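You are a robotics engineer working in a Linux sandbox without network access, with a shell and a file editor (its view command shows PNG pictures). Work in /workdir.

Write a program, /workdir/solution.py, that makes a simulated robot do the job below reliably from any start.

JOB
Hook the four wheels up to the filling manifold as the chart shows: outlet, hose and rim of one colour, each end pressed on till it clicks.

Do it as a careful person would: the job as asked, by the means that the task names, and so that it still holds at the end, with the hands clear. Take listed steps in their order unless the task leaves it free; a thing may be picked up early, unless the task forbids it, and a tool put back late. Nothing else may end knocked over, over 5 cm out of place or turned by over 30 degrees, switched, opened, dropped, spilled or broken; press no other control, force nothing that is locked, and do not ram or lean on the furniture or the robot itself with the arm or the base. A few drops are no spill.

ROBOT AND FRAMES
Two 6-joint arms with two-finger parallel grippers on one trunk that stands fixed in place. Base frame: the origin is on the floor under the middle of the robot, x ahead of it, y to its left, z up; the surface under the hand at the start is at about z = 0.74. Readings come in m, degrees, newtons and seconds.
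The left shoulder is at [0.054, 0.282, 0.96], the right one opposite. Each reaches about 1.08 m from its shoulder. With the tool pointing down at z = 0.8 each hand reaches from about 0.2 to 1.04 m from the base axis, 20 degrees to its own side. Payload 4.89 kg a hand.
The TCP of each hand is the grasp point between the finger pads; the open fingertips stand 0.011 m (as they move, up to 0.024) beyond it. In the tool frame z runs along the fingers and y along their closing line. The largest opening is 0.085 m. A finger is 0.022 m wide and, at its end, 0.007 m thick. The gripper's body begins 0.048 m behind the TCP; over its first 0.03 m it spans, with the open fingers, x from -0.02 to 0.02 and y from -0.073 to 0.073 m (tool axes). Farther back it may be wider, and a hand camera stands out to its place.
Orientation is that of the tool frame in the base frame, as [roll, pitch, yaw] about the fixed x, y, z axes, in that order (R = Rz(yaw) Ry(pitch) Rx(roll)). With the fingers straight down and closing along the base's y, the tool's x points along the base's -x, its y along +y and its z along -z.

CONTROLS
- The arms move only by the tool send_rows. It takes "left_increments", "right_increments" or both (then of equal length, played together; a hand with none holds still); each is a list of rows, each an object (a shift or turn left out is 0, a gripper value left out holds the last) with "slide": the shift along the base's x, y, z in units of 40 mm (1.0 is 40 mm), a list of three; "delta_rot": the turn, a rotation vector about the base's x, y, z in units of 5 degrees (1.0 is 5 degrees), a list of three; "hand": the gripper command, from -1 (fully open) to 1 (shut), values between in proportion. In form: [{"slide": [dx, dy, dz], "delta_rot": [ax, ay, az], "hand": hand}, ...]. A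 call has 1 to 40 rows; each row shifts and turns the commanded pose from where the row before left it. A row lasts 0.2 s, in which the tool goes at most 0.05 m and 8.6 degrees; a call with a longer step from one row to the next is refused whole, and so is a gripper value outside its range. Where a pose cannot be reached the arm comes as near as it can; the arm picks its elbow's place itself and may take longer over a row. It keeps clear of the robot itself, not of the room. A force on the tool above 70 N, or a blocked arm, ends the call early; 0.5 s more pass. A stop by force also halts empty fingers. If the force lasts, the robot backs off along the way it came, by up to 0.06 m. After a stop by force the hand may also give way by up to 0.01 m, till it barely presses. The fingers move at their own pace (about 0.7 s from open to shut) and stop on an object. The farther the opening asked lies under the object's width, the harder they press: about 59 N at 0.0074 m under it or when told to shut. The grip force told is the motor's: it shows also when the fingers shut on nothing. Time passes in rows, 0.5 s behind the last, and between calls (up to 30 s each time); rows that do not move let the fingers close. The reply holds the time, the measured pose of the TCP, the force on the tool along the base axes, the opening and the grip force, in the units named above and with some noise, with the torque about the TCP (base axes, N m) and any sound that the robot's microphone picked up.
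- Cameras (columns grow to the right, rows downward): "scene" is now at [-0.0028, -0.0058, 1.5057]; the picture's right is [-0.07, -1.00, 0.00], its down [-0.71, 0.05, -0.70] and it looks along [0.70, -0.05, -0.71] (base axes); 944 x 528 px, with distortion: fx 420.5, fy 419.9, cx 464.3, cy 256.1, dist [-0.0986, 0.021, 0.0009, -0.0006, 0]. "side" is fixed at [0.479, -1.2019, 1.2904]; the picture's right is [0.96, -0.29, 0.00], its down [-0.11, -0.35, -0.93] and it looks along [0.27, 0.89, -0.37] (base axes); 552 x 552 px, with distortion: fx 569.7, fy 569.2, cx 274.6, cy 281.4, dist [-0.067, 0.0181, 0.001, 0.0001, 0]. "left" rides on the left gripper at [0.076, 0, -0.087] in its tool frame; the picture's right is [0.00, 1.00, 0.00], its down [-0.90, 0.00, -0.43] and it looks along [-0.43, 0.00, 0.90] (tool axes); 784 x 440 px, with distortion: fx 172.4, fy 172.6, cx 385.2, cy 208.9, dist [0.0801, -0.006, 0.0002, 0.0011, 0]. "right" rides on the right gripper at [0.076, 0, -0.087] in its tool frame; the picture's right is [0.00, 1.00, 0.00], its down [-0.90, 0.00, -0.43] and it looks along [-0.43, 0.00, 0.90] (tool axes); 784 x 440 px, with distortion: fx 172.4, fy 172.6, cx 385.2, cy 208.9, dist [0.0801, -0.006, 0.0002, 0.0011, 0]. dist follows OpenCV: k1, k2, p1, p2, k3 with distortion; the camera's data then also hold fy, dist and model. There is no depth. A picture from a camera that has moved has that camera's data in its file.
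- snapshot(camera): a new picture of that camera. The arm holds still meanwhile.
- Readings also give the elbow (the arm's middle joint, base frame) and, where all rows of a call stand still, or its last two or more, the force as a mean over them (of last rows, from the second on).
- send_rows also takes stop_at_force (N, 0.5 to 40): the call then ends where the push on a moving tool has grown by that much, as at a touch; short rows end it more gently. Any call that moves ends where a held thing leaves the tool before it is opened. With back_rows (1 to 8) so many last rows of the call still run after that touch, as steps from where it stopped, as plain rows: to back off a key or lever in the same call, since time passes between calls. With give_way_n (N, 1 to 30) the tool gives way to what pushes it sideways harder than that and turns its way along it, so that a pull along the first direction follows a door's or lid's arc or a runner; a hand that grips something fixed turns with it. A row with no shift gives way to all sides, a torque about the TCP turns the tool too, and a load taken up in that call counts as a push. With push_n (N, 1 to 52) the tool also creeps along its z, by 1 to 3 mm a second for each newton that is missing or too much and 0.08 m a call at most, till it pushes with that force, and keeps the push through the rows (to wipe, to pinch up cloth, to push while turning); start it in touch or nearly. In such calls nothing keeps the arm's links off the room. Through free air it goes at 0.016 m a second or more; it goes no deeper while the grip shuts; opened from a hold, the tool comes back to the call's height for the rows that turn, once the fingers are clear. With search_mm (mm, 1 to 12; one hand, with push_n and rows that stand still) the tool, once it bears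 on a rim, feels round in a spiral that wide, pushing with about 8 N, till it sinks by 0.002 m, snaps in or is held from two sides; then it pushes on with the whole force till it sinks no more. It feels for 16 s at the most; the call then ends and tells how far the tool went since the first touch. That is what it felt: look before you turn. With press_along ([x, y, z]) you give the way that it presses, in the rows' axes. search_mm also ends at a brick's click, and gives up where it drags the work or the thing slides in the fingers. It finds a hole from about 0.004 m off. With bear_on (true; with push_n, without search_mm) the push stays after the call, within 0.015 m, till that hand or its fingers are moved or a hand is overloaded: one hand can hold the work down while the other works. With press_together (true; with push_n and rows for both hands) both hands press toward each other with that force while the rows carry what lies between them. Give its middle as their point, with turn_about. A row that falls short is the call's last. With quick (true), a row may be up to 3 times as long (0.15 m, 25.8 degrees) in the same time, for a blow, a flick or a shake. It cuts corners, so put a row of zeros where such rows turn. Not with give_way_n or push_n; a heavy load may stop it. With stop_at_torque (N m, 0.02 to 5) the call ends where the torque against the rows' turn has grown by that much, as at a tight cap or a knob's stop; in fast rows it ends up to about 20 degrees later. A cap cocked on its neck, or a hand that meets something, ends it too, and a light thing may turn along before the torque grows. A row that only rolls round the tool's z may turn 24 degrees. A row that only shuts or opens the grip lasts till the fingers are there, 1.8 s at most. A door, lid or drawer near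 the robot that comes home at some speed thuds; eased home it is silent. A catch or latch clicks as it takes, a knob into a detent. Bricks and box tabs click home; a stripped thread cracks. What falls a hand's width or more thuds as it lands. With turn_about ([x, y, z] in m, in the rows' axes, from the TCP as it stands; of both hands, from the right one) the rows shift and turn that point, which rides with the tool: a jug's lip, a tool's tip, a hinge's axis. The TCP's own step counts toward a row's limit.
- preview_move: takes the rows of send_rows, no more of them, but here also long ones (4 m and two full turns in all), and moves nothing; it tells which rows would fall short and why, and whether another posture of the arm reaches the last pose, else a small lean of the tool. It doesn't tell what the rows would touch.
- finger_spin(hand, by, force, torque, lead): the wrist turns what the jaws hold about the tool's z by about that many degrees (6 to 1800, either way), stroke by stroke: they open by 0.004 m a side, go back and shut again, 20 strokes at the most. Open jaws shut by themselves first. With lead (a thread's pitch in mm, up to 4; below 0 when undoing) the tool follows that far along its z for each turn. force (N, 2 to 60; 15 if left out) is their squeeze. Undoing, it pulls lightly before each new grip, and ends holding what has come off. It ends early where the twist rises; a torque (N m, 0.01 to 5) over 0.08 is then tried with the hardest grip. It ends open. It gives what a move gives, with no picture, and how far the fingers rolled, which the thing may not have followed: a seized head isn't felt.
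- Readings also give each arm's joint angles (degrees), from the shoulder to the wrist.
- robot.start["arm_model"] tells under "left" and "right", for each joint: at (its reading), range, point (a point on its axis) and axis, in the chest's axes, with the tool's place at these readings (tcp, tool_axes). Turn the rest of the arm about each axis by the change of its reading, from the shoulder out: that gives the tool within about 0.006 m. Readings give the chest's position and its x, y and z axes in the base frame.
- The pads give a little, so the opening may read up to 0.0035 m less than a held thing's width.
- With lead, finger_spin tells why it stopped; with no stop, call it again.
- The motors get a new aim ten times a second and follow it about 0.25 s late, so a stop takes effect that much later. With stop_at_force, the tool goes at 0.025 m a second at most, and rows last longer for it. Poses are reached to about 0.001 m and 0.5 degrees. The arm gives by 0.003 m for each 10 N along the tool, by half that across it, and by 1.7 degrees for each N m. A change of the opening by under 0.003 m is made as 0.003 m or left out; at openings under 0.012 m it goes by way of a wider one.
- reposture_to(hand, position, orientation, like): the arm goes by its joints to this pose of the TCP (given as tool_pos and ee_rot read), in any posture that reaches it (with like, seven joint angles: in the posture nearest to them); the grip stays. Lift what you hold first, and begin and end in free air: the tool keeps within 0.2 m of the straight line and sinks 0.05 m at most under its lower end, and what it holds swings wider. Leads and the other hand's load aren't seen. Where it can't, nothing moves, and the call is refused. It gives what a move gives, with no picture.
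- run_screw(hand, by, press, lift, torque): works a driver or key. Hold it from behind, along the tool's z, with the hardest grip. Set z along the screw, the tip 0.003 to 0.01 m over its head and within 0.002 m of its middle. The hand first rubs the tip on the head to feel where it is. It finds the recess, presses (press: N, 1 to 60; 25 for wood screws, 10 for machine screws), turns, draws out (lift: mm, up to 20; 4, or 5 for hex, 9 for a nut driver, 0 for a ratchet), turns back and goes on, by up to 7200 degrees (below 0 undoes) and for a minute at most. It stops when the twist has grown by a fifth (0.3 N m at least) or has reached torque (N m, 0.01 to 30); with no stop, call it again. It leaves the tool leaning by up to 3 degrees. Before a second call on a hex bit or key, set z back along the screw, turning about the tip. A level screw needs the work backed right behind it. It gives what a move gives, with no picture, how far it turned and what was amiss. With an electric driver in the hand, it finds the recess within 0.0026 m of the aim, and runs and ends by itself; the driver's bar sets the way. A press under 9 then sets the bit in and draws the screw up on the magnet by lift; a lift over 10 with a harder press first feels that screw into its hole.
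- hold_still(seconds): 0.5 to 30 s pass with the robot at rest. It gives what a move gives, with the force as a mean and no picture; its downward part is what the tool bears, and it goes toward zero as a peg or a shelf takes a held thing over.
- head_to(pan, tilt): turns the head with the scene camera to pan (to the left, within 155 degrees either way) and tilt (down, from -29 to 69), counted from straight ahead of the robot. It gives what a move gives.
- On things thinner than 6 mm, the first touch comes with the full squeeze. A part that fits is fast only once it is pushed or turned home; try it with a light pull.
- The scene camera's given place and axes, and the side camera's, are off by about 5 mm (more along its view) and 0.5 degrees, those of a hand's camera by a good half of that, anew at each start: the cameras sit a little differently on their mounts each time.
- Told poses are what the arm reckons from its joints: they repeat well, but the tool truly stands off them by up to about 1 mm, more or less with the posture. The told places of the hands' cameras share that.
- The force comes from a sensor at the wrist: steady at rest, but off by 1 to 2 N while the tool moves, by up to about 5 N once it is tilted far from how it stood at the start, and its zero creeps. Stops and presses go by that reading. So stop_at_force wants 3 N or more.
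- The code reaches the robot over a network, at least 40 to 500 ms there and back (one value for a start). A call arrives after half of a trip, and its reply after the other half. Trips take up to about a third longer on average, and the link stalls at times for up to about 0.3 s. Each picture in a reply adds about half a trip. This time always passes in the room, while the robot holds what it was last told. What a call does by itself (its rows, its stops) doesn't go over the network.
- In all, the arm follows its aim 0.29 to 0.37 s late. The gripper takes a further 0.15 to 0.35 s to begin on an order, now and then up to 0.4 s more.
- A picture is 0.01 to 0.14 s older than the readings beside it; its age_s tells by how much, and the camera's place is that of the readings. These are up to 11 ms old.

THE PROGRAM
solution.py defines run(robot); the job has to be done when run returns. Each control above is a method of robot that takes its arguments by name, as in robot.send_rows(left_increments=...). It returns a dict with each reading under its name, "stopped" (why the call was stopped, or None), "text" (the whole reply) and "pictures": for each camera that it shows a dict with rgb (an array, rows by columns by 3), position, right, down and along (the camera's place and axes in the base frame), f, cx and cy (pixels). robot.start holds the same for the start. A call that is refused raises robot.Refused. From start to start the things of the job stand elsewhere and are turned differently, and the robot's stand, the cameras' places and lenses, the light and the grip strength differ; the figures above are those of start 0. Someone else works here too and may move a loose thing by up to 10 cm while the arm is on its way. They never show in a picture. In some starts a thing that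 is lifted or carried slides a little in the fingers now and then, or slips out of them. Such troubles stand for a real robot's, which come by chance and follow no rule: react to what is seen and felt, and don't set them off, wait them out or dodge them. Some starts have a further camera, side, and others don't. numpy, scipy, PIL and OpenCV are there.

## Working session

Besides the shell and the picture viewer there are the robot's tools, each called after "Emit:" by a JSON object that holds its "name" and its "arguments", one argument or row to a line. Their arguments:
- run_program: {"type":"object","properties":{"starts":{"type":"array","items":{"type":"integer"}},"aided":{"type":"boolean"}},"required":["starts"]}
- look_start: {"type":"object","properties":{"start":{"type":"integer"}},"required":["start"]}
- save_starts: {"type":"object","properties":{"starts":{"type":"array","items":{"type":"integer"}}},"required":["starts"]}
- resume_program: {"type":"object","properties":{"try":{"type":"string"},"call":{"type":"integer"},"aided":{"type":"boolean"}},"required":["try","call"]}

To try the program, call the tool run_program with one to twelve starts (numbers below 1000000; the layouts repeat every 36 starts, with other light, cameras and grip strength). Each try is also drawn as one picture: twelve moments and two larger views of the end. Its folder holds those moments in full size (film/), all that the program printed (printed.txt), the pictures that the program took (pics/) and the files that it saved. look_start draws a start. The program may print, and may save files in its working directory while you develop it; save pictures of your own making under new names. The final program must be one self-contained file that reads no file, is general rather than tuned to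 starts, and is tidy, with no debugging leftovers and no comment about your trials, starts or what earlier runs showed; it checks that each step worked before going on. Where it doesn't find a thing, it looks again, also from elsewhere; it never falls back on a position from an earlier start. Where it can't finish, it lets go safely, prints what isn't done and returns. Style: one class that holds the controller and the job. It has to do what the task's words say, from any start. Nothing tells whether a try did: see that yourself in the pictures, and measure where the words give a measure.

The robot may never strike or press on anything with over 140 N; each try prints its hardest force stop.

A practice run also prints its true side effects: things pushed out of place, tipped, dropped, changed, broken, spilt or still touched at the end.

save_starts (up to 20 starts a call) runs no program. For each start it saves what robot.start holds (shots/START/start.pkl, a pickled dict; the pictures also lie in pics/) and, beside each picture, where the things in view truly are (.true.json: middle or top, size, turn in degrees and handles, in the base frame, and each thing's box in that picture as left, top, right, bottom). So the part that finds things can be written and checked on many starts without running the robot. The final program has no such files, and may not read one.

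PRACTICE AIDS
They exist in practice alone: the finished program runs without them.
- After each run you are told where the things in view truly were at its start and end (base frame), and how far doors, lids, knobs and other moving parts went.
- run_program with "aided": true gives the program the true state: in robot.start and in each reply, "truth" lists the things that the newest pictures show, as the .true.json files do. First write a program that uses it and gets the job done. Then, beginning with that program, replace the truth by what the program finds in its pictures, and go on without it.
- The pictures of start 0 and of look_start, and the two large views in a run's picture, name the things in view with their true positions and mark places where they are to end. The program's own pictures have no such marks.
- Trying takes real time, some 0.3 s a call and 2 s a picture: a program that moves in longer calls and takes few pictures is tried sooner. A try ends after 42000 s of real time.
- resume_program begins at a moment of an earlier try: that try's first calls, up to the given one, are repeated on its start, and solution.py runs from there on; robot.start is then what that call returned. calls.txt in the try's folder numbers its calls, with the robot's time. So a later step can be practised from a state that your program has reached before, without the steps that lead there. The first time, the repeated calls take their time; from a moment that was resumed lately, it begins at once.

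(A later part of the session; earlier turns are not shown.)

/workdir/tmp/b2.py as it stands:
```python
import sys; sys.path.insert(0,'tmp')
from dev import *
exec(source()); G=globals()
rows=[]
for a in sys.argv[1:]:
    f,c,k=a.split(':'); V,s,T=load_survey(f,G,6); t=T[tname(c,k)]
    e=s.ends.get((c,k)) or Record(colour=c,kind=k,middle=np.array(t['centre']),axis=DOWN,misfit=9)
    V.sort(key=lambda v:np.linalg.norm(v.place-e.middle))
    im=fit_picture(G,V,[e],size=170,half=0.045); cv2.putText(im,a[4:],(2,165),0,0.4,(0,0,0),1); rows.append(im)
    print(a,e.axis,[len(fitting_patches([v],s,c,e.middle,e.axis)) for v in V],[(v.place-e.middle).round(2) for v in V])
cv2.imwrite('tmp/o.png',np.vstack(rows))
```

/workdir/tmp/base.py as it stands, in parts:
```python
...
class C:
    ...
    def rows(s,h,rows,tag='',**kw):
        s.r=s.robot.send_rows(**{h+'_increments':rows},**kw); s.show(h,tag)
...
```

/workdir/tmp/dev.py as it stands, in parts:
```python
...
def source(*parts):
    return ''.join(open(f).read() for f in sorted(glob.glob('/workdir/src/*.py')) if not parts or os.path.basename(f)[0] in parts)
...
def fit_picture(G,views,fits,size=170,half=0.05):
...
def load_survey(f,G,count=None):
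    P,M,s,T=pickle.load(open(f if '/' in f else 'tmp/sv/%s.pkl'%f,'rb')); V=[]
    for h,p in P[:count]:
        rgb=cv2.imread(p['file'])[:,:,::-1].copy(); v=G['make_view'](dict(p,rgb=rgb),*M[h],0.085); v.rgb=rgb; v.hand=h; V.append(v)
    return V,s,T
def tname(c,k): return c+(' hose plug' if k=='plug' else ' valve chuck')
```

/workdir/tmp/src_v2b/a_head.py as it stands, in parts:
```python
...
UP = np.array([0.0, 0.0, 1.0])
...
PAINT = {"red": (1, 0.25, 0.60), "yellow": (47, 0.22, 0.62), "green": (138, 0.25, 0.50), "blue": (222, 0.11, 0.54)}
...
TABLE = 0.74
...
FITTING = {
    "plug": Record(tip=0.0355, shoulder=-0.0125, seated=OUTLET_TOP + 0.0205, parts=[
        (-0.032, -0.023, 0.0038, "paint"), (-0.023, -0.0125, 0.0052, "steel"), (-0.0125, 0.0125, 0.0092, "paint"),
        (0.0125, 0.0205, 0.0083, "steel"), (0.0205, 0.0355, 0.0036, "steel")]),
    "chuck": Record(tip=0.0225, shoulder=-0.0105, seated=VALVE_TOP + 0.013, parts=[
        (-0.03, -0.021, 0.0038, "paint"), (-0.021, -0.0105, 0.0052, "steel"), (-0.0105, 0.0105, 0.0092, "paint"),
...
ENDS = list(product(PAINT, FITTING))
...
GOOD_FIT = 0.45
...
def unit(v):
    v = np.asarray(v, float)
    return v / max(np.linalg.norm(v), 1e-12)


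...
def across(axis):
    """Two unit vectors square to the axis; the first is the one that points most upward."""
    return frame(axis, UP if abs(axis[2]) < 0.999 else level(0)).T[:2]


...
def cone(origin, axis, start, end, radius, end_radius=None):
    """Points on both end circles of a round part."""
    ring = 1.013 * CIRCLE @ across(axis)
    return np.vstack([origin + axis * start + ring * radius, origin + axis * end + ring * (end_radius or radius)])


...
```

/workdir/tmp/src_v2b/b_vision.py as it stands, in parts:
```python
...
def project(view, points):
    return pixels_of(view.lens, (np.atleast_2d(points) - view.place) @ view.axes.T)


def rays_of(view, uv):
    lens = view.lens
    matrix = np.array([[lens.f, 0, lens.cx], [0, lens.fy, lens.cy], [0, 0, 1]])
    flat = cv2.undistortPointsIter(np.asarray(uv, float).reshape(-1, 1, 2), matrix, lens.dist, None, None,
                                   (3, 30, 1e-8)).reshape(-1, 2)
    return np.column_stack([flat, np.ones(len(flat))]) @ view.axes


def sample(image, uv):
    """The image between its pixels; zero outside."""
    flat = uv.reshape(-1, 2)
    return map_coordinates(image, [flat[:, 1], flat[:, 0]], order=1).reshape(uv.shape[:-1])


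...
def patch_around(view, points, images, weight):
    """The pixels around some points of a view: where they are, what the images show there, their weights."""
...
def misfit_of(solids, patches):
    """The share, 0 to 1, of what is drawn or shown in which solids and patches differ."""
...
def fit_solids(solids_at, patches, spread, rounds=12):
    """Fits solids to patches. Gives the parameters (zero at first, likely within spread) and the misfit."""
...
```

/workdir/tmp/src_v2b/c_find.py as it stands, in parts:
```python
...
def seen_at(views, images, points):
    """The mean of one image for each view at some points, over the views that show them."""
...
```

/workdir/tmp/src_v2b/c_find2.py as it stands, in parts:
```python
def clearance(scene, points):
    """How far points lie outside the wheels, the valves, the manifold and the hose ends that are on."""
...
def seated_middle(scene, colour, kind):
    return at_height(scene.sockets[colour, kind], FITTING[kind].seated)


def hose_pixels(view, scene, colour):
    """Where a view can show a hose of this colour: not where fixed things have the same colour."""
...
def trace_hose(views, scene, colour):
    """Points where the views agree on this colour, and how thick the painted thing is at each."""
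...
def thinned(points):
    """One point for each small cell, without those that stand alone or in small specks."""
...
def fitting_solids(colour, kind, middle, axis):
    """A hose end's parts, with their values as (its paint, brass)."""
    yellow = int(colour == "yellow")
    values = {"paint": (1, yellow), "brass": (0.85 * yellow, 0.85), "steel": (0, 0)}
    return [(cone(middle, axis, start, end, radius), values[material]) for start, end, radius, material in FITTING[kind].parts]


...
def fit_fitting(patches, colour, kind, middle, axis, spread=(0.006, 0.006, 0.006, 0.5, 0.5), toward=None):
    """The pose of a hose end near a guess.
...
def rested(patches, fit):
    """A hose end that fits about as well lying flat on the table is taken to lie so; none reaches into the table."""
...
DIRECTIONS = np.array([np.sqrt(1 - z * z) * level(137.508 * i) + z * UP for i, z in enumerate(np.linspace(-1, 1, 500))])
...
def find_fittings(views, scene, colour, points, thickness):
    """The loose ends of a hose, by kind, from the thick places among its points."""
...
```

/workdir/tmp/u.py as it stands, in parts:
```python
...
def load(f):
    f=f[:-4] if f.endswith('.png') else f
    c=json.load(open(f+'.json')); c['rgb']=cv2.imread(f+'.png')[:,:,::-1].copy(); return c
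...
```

View /workdir/tmp/o.png

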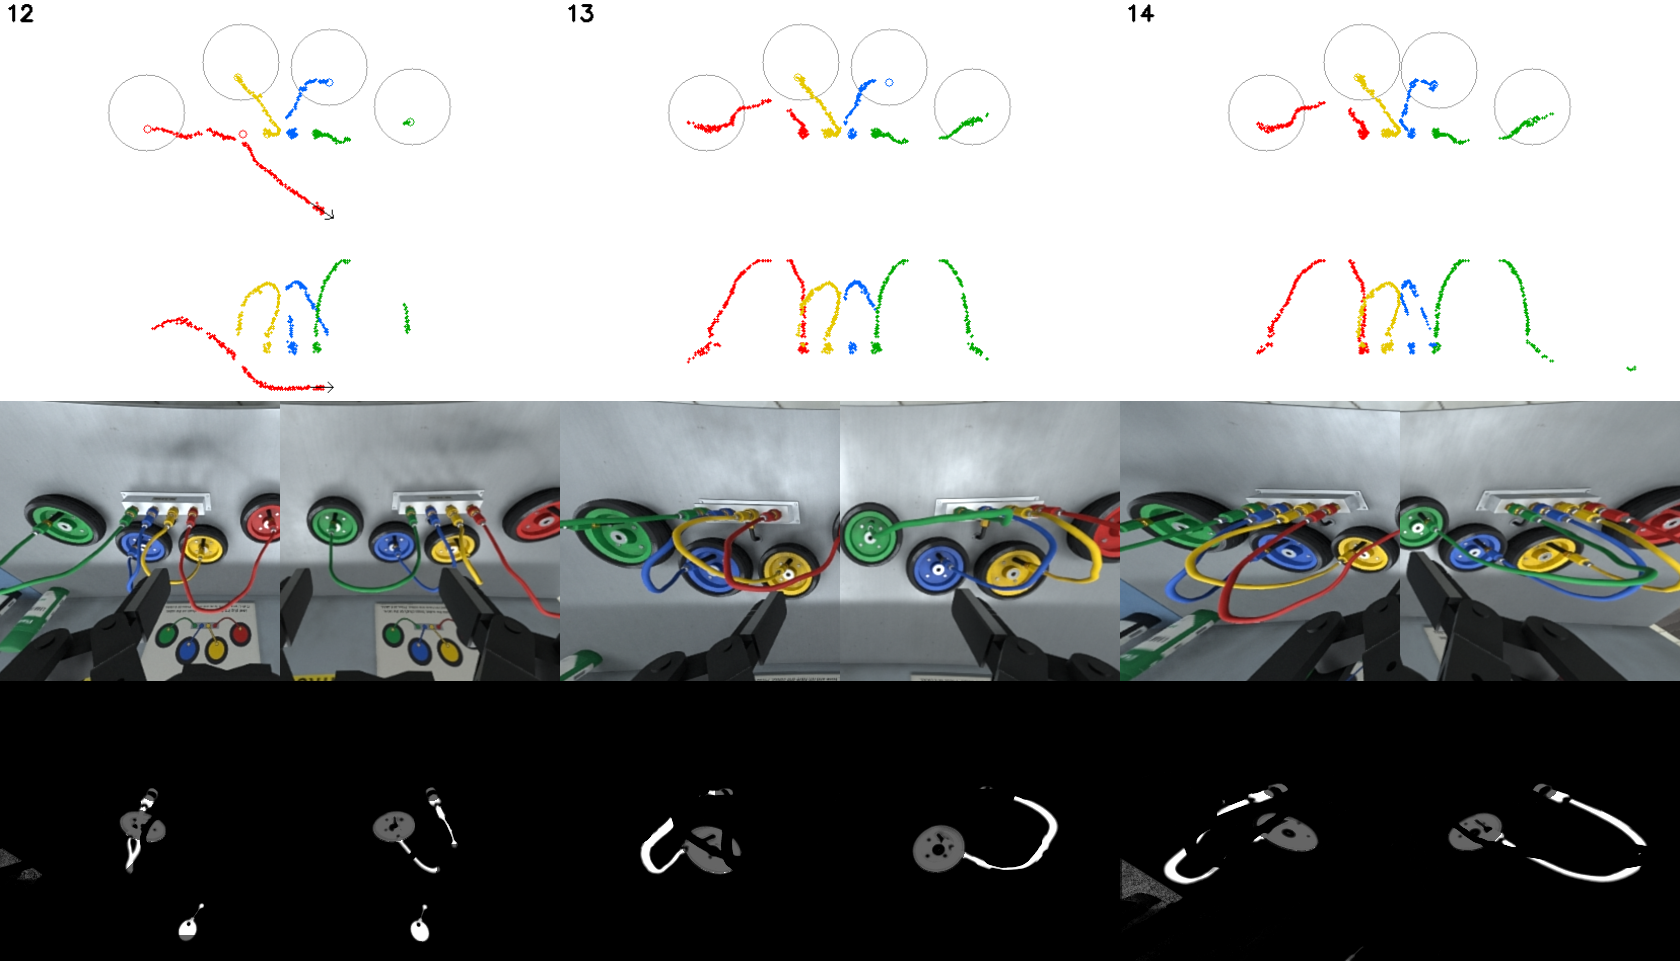

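```bash
cd /workdir; cat > tmp/b3.py <<'EOF'
import sys; sys.path.insert(0,'tmp')
from dev import *
exec(source()); G=globals()
out=[]
for f in sorted(glob.glob('tmp/sv/018*.pkl')):
    V,s,T=load_survey(f,G,6)
    for c,k in ENDS:
        t=T.get(tname(c,k))
        if not t: continue
        ton=np.linalg.norm(np.array(t['centre'])[:2]-s.sockets[c,k][:2])<0.02 and 0.815<t['centre'][2]<0.84 and min(t['tilt'],180-t['tilt'])<15
        pts=seated_middle(s,c,k)+np.array([0,0.005])[:,None]*UP
        shown=known=0
        for v in V:
            uv=project(v,pts); m=sample(hose_pixels(v,s,c),uv); own=np.minimum(2*sample(v.paint[c],uv),1)
            oth=np.minimum(2*sum(sample(v.paint[o],uv) for o in PAINT if o!=c),1)
            shown+=(m*own).mean(); known+=(m*np.maximum(own,1-oth)).mean()
        out.append((f[7:-4],c,k,ton,shown,known))
pickle.dump(out,open('tmp/b3.pkl','wb'))
for k in FITTING:
    for ton in (True,False):
        a=np.array([(o[4],o[5]) for o in out if o[2]==k and o[3]==ton]); r=(a[:,0]+0.25)/(a[:,1]+0.5)
        print(k,ton,len(a),'ratio',np.percentile(r,[0,1,5,50,95,99,100]).round(2),'known',np.percentile(a[:,1],[0,5,50]).round(1))
for o in out:
    r=(o[4]+0.25)/(o[5]+0.5)
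    if (o[3] and r<0.6) or (not o[3] and r>0.4): print(o[:4],'%.1f %.1f'%o[4:])
EOF
time python tmp/b3.py
```

```text
plug True 177 ratio [0.59 0.65 0.87 0.95 0.96 0.96 0.96] known [1.4 2.1 4.4]
plug False 231 ratio [0.04 0.04 0.04 0.05 0.08 0.24 0.36] known [1.9 2.8 4.8]
chuck True 172 ratio [0.25 0.48 0.5  0.9  0.93 0.94 0.95] known [0.  0.3 2. ]
chuck False 236 ratio [0.07 0.07 0.08 0.1  0.17 0.23 0.5 ] known [0. 1. 2.]
('018_start0_12', 'yellow', 'chuck', True) 0.0 0.5
('018_start0_13', 'blue', 'chuck', True) 0.0 0.1
('018_start12_11', 'green', 'chuck', True) 0.0 0.0
('018_start12_12', 'green', 'chuck', True) 0.0 0.0
('018_start12_13', 'green', 'chuck', True) 0.0 0.0
('018_start12_14', 'green', 'chuck', True) 0.0 0.0
('018_start12_16', 'green', 'chuck', True) 0.0 0.0
('018_start17_14', 'green', 'chuck', np.False_) 0.0 0.0
('018_start31_11', 'green', 'chuck', True) 0.0 0.0
('018_start31_12', 'green', 'chuck', True) 0.0 0.0
('018_start31_13', 'green', 'chuck', True) 0.0 0.0
('018_start5_08', 'blue', 'plug', True) 2.8 4.6
real	1m6.409s
user	1m5.995s
sys	0m0.400s
```

```bash
cd /workdir; cat > tmp/b4.py <<'EOF'
# builds the list of benchmark cases with cached traces
import sys; sys.path.insert(0,'tmp')
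from dev import *
exec(source()); G=globals()
cases={}; cnt=Counter()
for f in sorted(glob.glob('tmp/sv/*.pkl')):
    P,M,s,T=pickle.load(open(f,'rb')); name=f[7:-4]; want=[]
    for c in PAINT:
        loose=[]
        for k in FITTING:
            t=T.get(tname(c,k))
            if t and not (np.linalg.norm(np.array(t['centre'])[:2]-s.sockets[c,k][:2])<0.02 and 0.815<t['centre'][2]<0.84): loose.append(k)
        if not loose: continue
        key=(name[4:-3],c,tuple(tuple((np.array(T[tname(c,k)]['centre'])/0.01).round()) for k in loose))
        flat=all(T[tname(c,k)]['tilt']==90 for k in loose)
        bad=any((c,k) not in s.ends or abs(np.degrees(np.arccos(abs(s.ends[c,k].axis[2])))-min(T[tname(c,k)]['tilt'],180-T[tname(c,k)]['tilt']))>4 for k in loose)
        key+=(bad,); cnt[key]+=1
        if cnt[key]<=(1 if flat and not bad else 2): want.append((c,loose))
    if want and name!='018_start17_14':
        V,s,T=load_survey(f,G,6)
        s.on={(c,k) for c,k in ENDS if T.get(tname(c,k)) and np.linalg.norm(np.array(T[tname(c,k)]['centre'])[:2]-s.sockets[c,k][:2])<0.02 and 0.815<T[tname(c,k)]['centre'][2]<0.84}
        cases[name]=(s.on,[(c,loose,trace_hose(V,s,c)) for c,loose in want])
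pickle.dump(cases,open('tmp/cases.pkl','wb')); print(len(cases),sum(len(v[1]) for v in cases.values()))
EOF
time python tmp/b4.py
cat > tmp/b5.py <<'EOF'
import sys; sys.path.insert(0,'tmp')
from dev import *
exec(source()); G=globals()
for extra in sys.argv[2:]: exec(open(extra).read() if extra.endswith('.py') else extra)
cases=pickle.load(open('tmp/cases.pkl','rb')); E=[]; t0=time.process_time()
for name,(on,L) in cases.items():
    if sys.argv[1]!='all' and not any(w in name for w in sys.argv[1].split(',')): continue
    V,s,T=load_survey(name,G,6); s.on=on; s.ends={e:f for e,f in s.ends.items() if e not in on}
    for c,loose,(pts,th) in L:
        s.hoses[c]=thinned(pts)
        found=find_fittings(V,s,c,pts,th)
        for k in loose:
            t=T[tname(c,k)]; e=found.get(k)
            if not e: print(name,c,k,'missed',t['centre'],t['tilt']); E.append((t['tilt'],99,99)); continue
            d=e.middle+e.axis*(0.0065 if k=='plug' else 0.001)-t['centre']; dt=np.degrees(np.arccos(abs(e.axis[2])))-min(t['tilt'],180-t['tilt'])
            E.append((t['tilt'],np.linalg.norm(d)*1000,dt))
            if np.linalg.norm(d)>0.0045 or abs(dt)>4: print(name,c,k,'off',(1000*d).round(),'%.0f'%dt,t['centre'],t['tilt'],'m%.2f'%e.misfit)
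E=np.array(E)
for nm,m in (('flat',E[:,0]==90),('tilted',E[:,0]!=90)):
    e=E[m]; ok=e[:,1]<99; print(nm,len(e),'missed',(~ok).sum(),'>4deg',(abs(e[ok,2])>4).sum(),'>8deg',(abs(e[ok,2])>8).sum(),'>4.5mm',(e[ok,1]>4.5).sum(),'median mm %.1f deg %.1f'%(np.median(e[ok,1]),np.median(abs(e[ok,2]))))
print('cpu',time.process_time()-t0)
EOF
time python tmp/b5.py all
```

```text
107 162
012_start0_06 green chuck missed [0.713, -0.325, 0.749] 90
012_start0_06 blue plug off [ 1. -1.  2.] -5 [0.715, -0.075, 0.752] 73 m0.24
012_start0_07 green plug off [ 0. -0.  1.] -4 [0.7, 0.165, 0.749] 90 m0.25
012_start0_07 green chuck off [-2.  2. 12.] -46 [0.713, -0.325, 0.749] 90 m0.25
012_start0_07 blue chuck missed [0.647, 0.183, 0.762] 21
012_start0_08 blue chuck missed [0.648, 0.172, 0.762] 7
012_start0_09 blue chuck missed [0.648, 0.171, 0.762] 5
012_start17_02 blue chuck missed [0.738, -0.194, 0.762] 25
012_start17_03 blue chuck missed [0.738, -0.194, 0.762] 25
012_start17_05 yellow chuck off [ 1.  7. -3.] 11 [0.725, 0.269, 0.752] 79 m0.32
012_start17_06 yellow chuck off [ 1.  7. -1.] 5 [0.709, 0.228, 0.75] 85 m0.32
012_start1_02 blue chuck missed [0.74, -0.339, 0.761] 37
012_start1_04 yellow chuck off [-2. -4. -6.] 3 [0.746, -0.305, 0.761] 37 m0.30
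012_start2_08 green plug off [  6. -13.   7.] -23 [0.663, 0.045, 0.749] 90 m0.34
018_start0_04 red plug off [-0.  1.  3.] -10 [0.655, 0.405, 0.749] 90 m0.24
018_start0_06 yellow chuck off [-0. -0. -2.] 14 [0.675, -0.183, 0.762] 34 m0.30
018_start12_08 red plug off [ 1.  1. 10.] -23 [0.802, -0.127, 0.752] 72 m0.41
018_start12_08 red chuck missed [0.793, -0.179, 0.761] 39
018_start12_10 red plug off [-1. -1.  3.] -5 [0.802, -0.127, 0.752] 72 m0.24
018_start12_11 red chuck missed [0.67, -0.108, 0.763] 17
018_start12_12 red chuck missed [0.669, -0.108, 0.763] 19
018_start12_14 red chuck missed [0.669, -0.105, 0.763] 23
018_start12_15 red chuck missed [0.667, -0.104, 0.762] 28
018_start15_01 green chuck off [-0. -1.  1.] -5 [0.808, -0.433, 0.749] 90 m0.36
018_start17_03 yellow chuck off [-1. -4. -5.] 2 [0.669, -0.138, 0.761] 36 m0.31
018_start17_08 yellow chuck missed [0.742, -0.143, 0.762] 5
018_start17_09 red chuck off [-1.  0. 11.] -40 [0.64, -0.065, 0.749] 90 m0.39
018_start17_09 yellow chuck off [-3. -5. -3.] -5 [0.67, -0.144, 0.758] 53 m0.31
018_start17_13 blue plug off [-1.  1. -0.] 24 [0.759, 0.12, 0.766] 33 m0.27
018_start17_16 green chuck off [-1.  1. 10.] -36 [0.674, -0.213, 0.749] 90 m0.42
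018_start31_02 yellow chuck missed [0.671, 0.198, 0.76] 46
018_start31_07 green plug missed [0.71, 0.06, 0.751] 75
018_start31_08 red chuck off [ 1. -1.  2.] -4 [0.738, -0.19, 0.752] 79 m0.25
018_start31_11 red chuck off [ 3. -2.  3.] -8 [0.749, -0.158, 0.75] 87 m0.24
018_start3_03 green plug off [-0.  1. -3.] 5 [0.785, 0.403, 0.752] 85 m0.29
018_start3_06 green plug off [ 1. -2.  4.] -17 [0.785, 0.403, 0.752] 85 m0.32
018_start3_08 green plug off [ 0. -0. -1.] 6 [0.783, 0.394, 0.75] 84 m0.22
018_start3_09 green plug off [ 0. -0. -1.] 6 [0.783, 0.394, 0.75] 84 m0.22
018_start6_01 red chuck missed [1.031, 0.054, 0.762] 35
018_start6_08 red plug off [ 2. -1.  1.] -5 [0.704, 0.106, 0.749] 90 m0.16
flat 150 missed 1 >4deg 8 >8deg 5 >4.5mm 4 median mm 1.0 deg 0.0
tilted 94 missed 15 >4deg 14 >8deg 6 >4.5mm 7 median mm 1.6 deg 1.5
cpu 153.880071012
real	1m23.087s
user	1m22.876s
sys	0m0.348s

real	2m34.233s
user	2m34.117s
sys	0m0.276s
```

```bash
cd /workdir; cat > tmp/v1.py <<'EOF'
NSTART,NV1,NV2,STUB=3,4,5,None
def fitting_patches(views, scene, colour, middle, axis=None):
    outline = middle + 0.03 * DIRECTIONS[::7] if axis is None else cone(middle, axis, -0.026, 0.028, 0.013)
    patches = []
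    for view in views:
        patch = patch_around(view, outline, [view.paint[colour], view.paint["yellow"]], hose_pixels(view, scene, colour))
        if patch:
            rays = rays_of(view, patch.uv)
            rays /= np.linalg.norm(rays, axis=1)[:, None]
            ranges = np.linalg.norm(middle - view.place) - np.arange(0.015, 0.1, 0.008)
            patch.weight = patch.weight * (clearance(scene, view.place + rays[:, None] * ranges[:, None]).min(1) > -0.001)
            if colour != "yellow":
                patch.ground[:, 1] = patch.shown[:, 1]
            if patch.weight.mean() > 0.3:
                patches.append(patch)
    return patches

def fittings_near(views, scene, colour, middle, kinds):
    views = sorted(views, key=lambda view: np.linalg.norm(view.place - middle))
    tails = middle + DIRECTIONS[:, None] * np.array([-0.05, -0.04, -0.033, -0.028, -0.008, 0.008, 0.03])[:, None]
    paint = seen_at(views, [view.paint[colour] * hose_pixels(view, scene, colour) for view in views], tails)
    score = paint @ [0.4, 0.6, 0.8, 0.6, 0.5, 0.5, -0.5]
    score[middle[2] - 0.02 * np.abs(DIRECTIONS[:, 2]) < TABLE - 0.002] -= 1
    axes = []
    while len(axes) < 8:
        axes.append(DIRECTIONS[score.argmax()])
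        score[DIRECTIONS @ axes[-1] > 0.9] = -9
    around = fitting_patches(views, scene, colour, middle)[:NV1]
    fits = []
    for kind in kinds if len(around) > 1 else ():
        starts = axes[:1] + sorted(axes[1:], key=lambda axis: misfit_of(fitting_solids(colour, kind, middle, axis), around))[:NSTART-1]
        rough = min((fit_fitting(around, colour, kind, middle, axis) for axis in starts), key=lambda fit: fit.misfit)
        patches = fitting_patches(views, scene, colour, rough.middle, rough.axis)[:NV2]
        if len(patches) > 1:
            fits.append(rested(patches, fit_fitting(patches, colour, kind, rough.middle, rough.axis)))
    return [fit for fit in fits if fit.misfit < GOOD_FIT]

def find_fittings(views, scene, colour, points, thickness):
    thick = (thickness > 0.011) & (thickness < 0.026) & (clearance(scene, points) > -0.02)
    for socket, top in scene.sockets.items():
        thick &= np.linalg.norm(points - top - 0.015 * UP * (socket in scene.on), axis=1) > 0.02
    if colour == "yellow":
        for (paint, _), fit in scene.ends.items():
            thick &= (np.linalg.norm(points - fit.middle - 0.017 * fit.axis, axis=1) > 0.012) | (paint == colour)
    points, weights = points[thick], (thickness[thick] - 0.01) ** 2
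    kinds, fits = [kind for kind in FITTING if (colour, kind) not in scene.on], []
    for _ in range(6):
        if len(points) < 2:
            break
        near = np.linalg.norm(points[:, None] - points, axis=-1) < 0.012
        group = near[(near @ weights).argmax()]
        middle = np.average(points[group], 0, weights[group])
        rest = np.linalg.norm(points - middle, axis=1) > 0.024
        points, weights = points[rest], weights[rest]
        fits += fittings_near(views, scene, colour, middle, kinds)
    choices = [[fit] for fit in fits] + [[one, other] for one, other in permutations(fits, 2)
                                         if one.kind != other.kind and np.linalg.norm(one.middle - other.middle) > 0.018]
    return {fit.kind: fit for fit in min(choices, key=lambda choice: sum(fit.misfit - GOOD_FIT for fit in choice), default=[])}
EOF
time python tmp/b5.py all tmp/v1.py
```

```text
012_start0_01 red plug missed [0.655, 0.405, 0.749] 90
012_start0_06 green chuck missed [0.713, -0.325, 0.749] 90
012_start0_06 blue chuck missed [0.658, -0.408, 0.751] 82
012_start0_07 green chuck off [-1.  1.  8.] -26 [0.713, -0.325, 0.749] 90 m0.19
012_start0_08 blue chuck missed [0.648, 0.172, 0.762] 7
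012_start0_09 blue chuck missed [0.648, 0.171, 0.762] 5
012_start17_03 yellow chuck off [-2. -4. -5.] -2 [0.704, -0.153, 0.761] 39 m0.30
012_start17_06 yellow chuck off [-1. -1. -1.] 5 [0.709, 0.228, 0.75] 85 m0.31
018_start12_07 red plug off [0. 1. 4.] -8 [0.802, -0.127, 0.752] 72 m0.29
018_start12_10 red plug off [1. 0. 6.] -12 [0.802, -0.127, 0.752] 72 m0.27
018_start12_11 red chuck missed [0.67, -0.108, 0.763] 17
018_start12_14 red plug missed [0.712, -0.141, 0.749] 90
018_start12_14 red chuck missed [0.669, -0.105, 0.763] 23
018_start15_01 green chuck off [-1. -1.  1.] -6 [0.808, -0.433, 0.749] 90 m0.42
018_start31_01 blue chuck off [ 0. -2.  1.] -5 [0.75, -0.417, 0.749] 90 m0.38
018_start31_02 green plug missed [0.703, 0.126, 0.749] 90
018_start31_07 green plug missed [0.71, 0.06, 0.751] 75
018_start31_08 red plug off [ 1. -0. -1.] 6 [0.713, 0.152, 0.75] 84 m0.23
018_start31_09 red plug off [ 1. -0. -1.] 6 [0.713, 0.152, 0.75] 84 m0.24
018_start31_11 red chuck off [ 3. -2.  1.] -5 [0.749, -0.158, 0.75] 87 m0.22
018_start3_08 green plug off [ 1.  1. -1.] 6 [0.783, 0.394, 0.75] 84 m0.31
018_start3_09 green plug off [ 1.  1. -1.] 6 [0.783, 0.394, 0.75] 84 m0.30
018_start6_01 red chuck missed [1.031, 0.054, 0.762] 35
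018_start6_02 red plug off [ 1. -1.  1.] -4 [0.704, 0.106, 0.749] 90 m0.19
flat 150 missed 4 >4deg 4 >8deg 1 >4.5mm 1 median mm 1.1 deg 0.0
tilted 94 missed 7 >4deg 8 >8deg 2 >4.5mm 2 median mm 1.6 deg 1.1
cpu 337.204531173
real	5m37.765s
user	5m37.221s
sys	0m0.552s
```

```bash
cd /workdir; cat > tmp/v2.py <<'EOF'
NSTART,NV1,NV2=2,4,6
def settled(patches, fit):
    solids = fitting_solids(fit.colour, fit.kind, fit.middle, fit.axis)
    for patch in patches:
        view = patch.view
        aside = np.array(across(unit(fit.middle - view.place)))
        x, _ = fit_solids(lambda x: [(points + x @ aside, values) for points, values in solids], [patch], [0.001, 0.001], 3)
        x = x / max(1, np.linalg.norm(x) / 0.006 / np.linalg.norm(fit.middle - view.place))
        patch.uv = patch.uv + project(view, fit.middle) - project(view, fit.middle + x @ aside)
    return fit_fitting(patches, fit.colour, fit.kind, fit.middle, fit.axis)

def fittings_near(views, scene, colour, middle, kinds):
    views = sorted(views, key=lambda view: np.linalg.norm(view.place - middle))
    tails = middle + DIRECTIONS[:, None] * np.array([-0.05, -0.04, -0.033, -0.028, -0.008, 0.008, 0.03])[:, None]
    paint = seen_at(views, [view.paint[colour] * hose_pixels(view, scene, colour) for view in views], tails)
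    score = paint @ [0.4, 0.6, 0.8, 0.6, 0.5, 0.5, -0.5]
    score[middle[2] - 0.02 * np.abs(DIRECTIONS[:, 2]) < TABLE - 0.002] -= 1
    axes = []
    while len(axes) < 8:
        axes.append(DIRECTIONS[score.argmax()])
        score[DIRECTIONS @ axes[-1] > 0.9] = -9
    around = fitting_patches(views, scene, colour, middle)[:NV1]
    fits = []
    for kind in kinds if len(around) > 1 else ():
        starts = axes[:1] + sorted(axes[1:], key=lambda axis: misfit_of(fitting_solids(colour, kind, middle, axis), around))[:NSTART]
        rough = min((fit_fitting(around, colour, kind, middle, axis) for axis in starts), key=lambda fit: fit.misfit)
        patches = fitting_patches(views, scene, colour, rough.middle, rough.axis)[:NV2]
        if len(patches) > 1:
            fits.append(rested(patches, settled(patches, fit_fitting(patches, colour, kind, rough.middle, rough.axis))))
    return [fit for fit in fits if fit.misfit < GOOD_FIT]
EOF
time python tmp/b5.py all tmp/v1.py tmp/v2.py
```

```text
012_start0_01 red plug off [-0.  1.  3.] -9 [0.655, 0.405, 0.749] 90 m0.41
012_start0_03 red plug off [-0.  1.  4.] -11 [0.655, 0.405, 0.749] 90 m0.24
012_start0_06 green chuck missed [0.713, -0.325, 0.749] 90
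012_start0_06 blue chuck missed [0.658, -0.408, 0.751] 82
012_start0_07 green chuck off [-1.  1.  8.] -26 [0.713, -0.325, 0.749] 90 m0.19
012_start0_08 blue chuck missed [0.648, 0.172, 0.762] 7
012_start0_09 blue chuck missed [0.648, 0.171, 0.762] 5
012_start17_03 yellow chuck off [-2. -4. -5.] 0 [0.704, -0.153, 0.761] 39 m0.29
012_start17_06 yellow chuck off [-1. -1. -1.] 5 [0.709, 0.228, 0.75] 85 m0.30
018_start0_04 red plug off [-1.  1.  3.] -8 [0.655, 0.405, 0.749] 90 m0.21
018_start12_07 red plug off [0. 1. 4.] -8 [0.802, -0.127, 0.752] 72 m0.29
018_start12_10 red plug off [1. 1. 6.] -12 [0.802, -0.127, 0.752] 72 m0.28
018_start12_14 red chuck missed [0.669, -0.105, 0.763] 23
018_start15_01 red plug off [2. 2. 2.] -4 [0.664, 0.386, 0.749] 90 m0.24
018_start15_01 green chuck off [-1. -1.  2.] -6 [0.808, -0.433, 0.749] 90 m0.39
018_start31_01 blue chuck off [ 1. -2.  1.] -4 [0.75, -0.417, 0.749] 90 m0.30
018_start31_07 green plug missed [0.71, 0.06, 0.751] 75
018_start31_11 red chuck off [ 3. -2.  1.] -5 [0.749, -0.158, 0.75] 87 m0.18
018_start3_08 green plug off [ 1.  1. -1.] 6 [0.783, 0.394, 0.75] 84 m0.27
018_start3_09 green plug off [ 1.  1. -1.] 6 [0.783, 0.394, 0.75] 84 m0.27
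018_start6_01 red chuck missed [1.031, 0.054, 0.762] 35
flat 150 missed 1 >4deg 7 >8deg 3 >4.5mm 1 median mm 1.2 deg 0.0
tilted 94 missed 6 >4deg 6 >8deg 2 >4.5mm 2 median mm 1.6 deg 0.8
cpu 397.014922439
real	6m38.021s
user	6m37.274s
sys	0m0.517s
```

```bash
cd /workdir; python tmp/b2.py 012_start0_06:green:chuck 012_start0_06:blue:chuck 012_start0_08:blue:chuck 018_start12_14:red:chuck 018_start31_07:green:plug 018_start6_01:red:chuck 018_start12_10:red:plug >/dev/null
```

```text
(no output)
```

View /workdir/tmp/o.png

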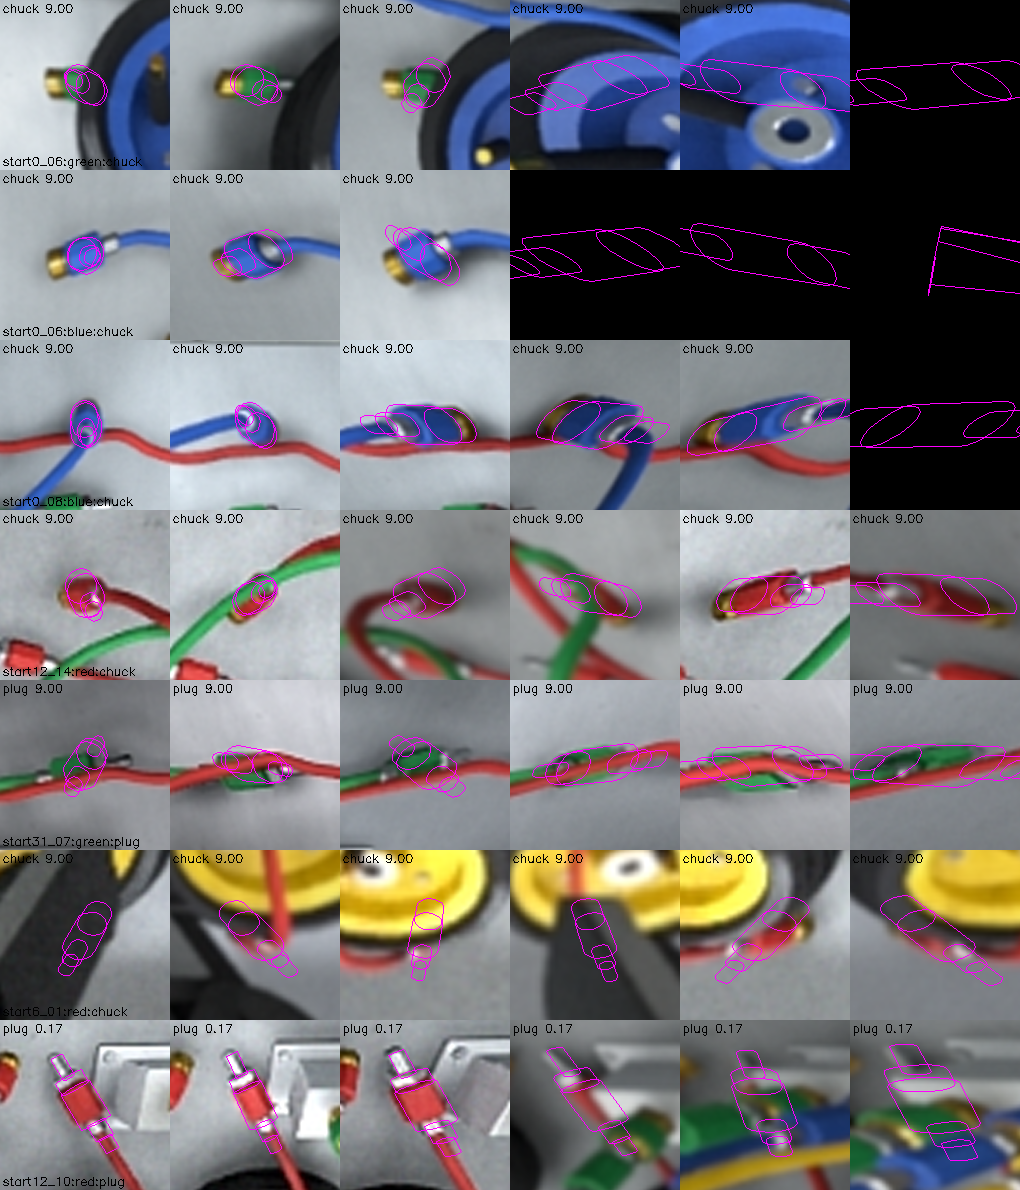

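```bash
cd /workdir; cat > tmp/b6.py <<'EOF'
import sys; sys.path.insert(0,'tmp')
from dev import *
exec(source()); G=globals()
for extra in sys.argv[2:]: exec(open(extra).read() if extra.endswith('.py') else extra)
cases=pickle.load(open('tmp/cases.pkl','rb')); GOOD_FIT=2; rows=[]
for a in sys.argv[1].split(','):
    name,c,k=a.split(':'); on,L=cases[name]; V,s,T=load_survey(name,G,6); s.on=on; t=T[tname(c,k)]
    pts,th=[l[2] for l in L if l[0]==c][0]; near=np.linalg.norm(pts-t['centre'],axis=1)<0.02
    print(a,t['centre'],t['tilt'],'thick',(1000*th[near]).round())
    for f in fittings_near(V,s,c,np.array(t['centre']),list(FITTING)): 
        print('   ',f.kind,f.middle,f.axis,f.misfit)
        if f.kind==k:
            V.sort(key=lambda v:np.linalg.norm(v.place-f.middle)); rows.append(fit_picture(G,V,[f],size=170,half=0.045))
            W=[Record(**{**vars(v),'rgb':(255*np.dstack([v.paint[c],v.paint['yellow'],0.4*hose_pixels(v,s,c)])).astype(np.uint8)}) for v in V]
            rows.append(fit_picture(G,W,[f],size=170,half=0.045))
    print('   found',{k:(f.middle,f.misfit) for k,f in find_fittings(V,s,c,pts,th).items()})
cv2.imwrite('tmp/o.png',np.vstack(rows))
EOF
python tmp/b6.py 012_start0_06:blue:chuck,012_start0_08:blue:chuck,012_start17_03:yellow:chuck tmp/v1.py tmp/v2.py
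```

```text
012_start0_06:blue:chuck [0.658, -0.408, 0.751] 82 thick [10. 12. 15. 12. 13. 13.  9. 11. 11. 13. 16. 12.  7. 15.  9. 14. 14.  3.]
    plug [ 0.6576 -0.4079  0.7535] [ 0.2318 -0.9365 -0.2632] 0.5715647636384711
    chuck [ 0.6583 -0.4095  0.749 ] [ 0.2809 -0.9597 -0.    ] 0.5287992781676241
   found {'plug': (array([ 0.7136, -0.0811,  0.7541]), np.float64(0.18706478040242072)), 'chuck': (array([ 0.6583, -0.4095,  0.749 ]), np.float64(0.5292047879130609))}
012_start0_08:blue:chuck [0.648, 0.172, 0.762] 7 thick [ 3.  9. 10.  7.  7.  6.  4. 12. 11.  7.  7.  5.  5.  4.  9. 12.  8. 10.  4.  4.  5.  8.  6.  8.  9.  5.  4.  3.  9.  3.  7.  6.  5.  9. 10.  9. 11. 12. 12.  5.  9.  5.  5.  6.  5.  6.  7.  7.  9.
  8. 10.  7.  5.]
    plug [0.6474 0.1723 0.7755] [-0.1329  0.1391 -0.9813] 0.4051942576554176
    chuck [0.6476 0.172  0.7632] [-0.1195  0.1226 -0.9852] 0.3945836388351298
   found {'chuck': (array([ 0.7813, -0.2481,  0.8243]), np.float64(0.6620655234091928))}
012_start17_03:yellow:chuck [0.704, -0.153, 0.761] 39 thick [11. 11. 12.  9. 10.  9.  5.  3.  3.  4. 14. 15. 13. 15.  8.  8.  7.  4. 10. 11. 11.  8. 11. 12. 13. 14.  9. 10. 14. 15.  9. 16. 13.  8. 14.  4. 15. 16.  9. 10. 13.  1. 15. 16. 14. 14. 14.  9. 14.]
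    plug [ 0.7029 -0.1534  0.7696] [-0.3399 -0.5407 -0.7695] 0.24563988430610625
    chuck [ 0.7045 -0.1515  0.7635] [-0.316  -0.5549 -0.7696] 0.20871853543805993
   found {'chuck': (array([ 0.7019, -0.158 ,  0.7554]), np.float64(0.28667947298669383))}
```

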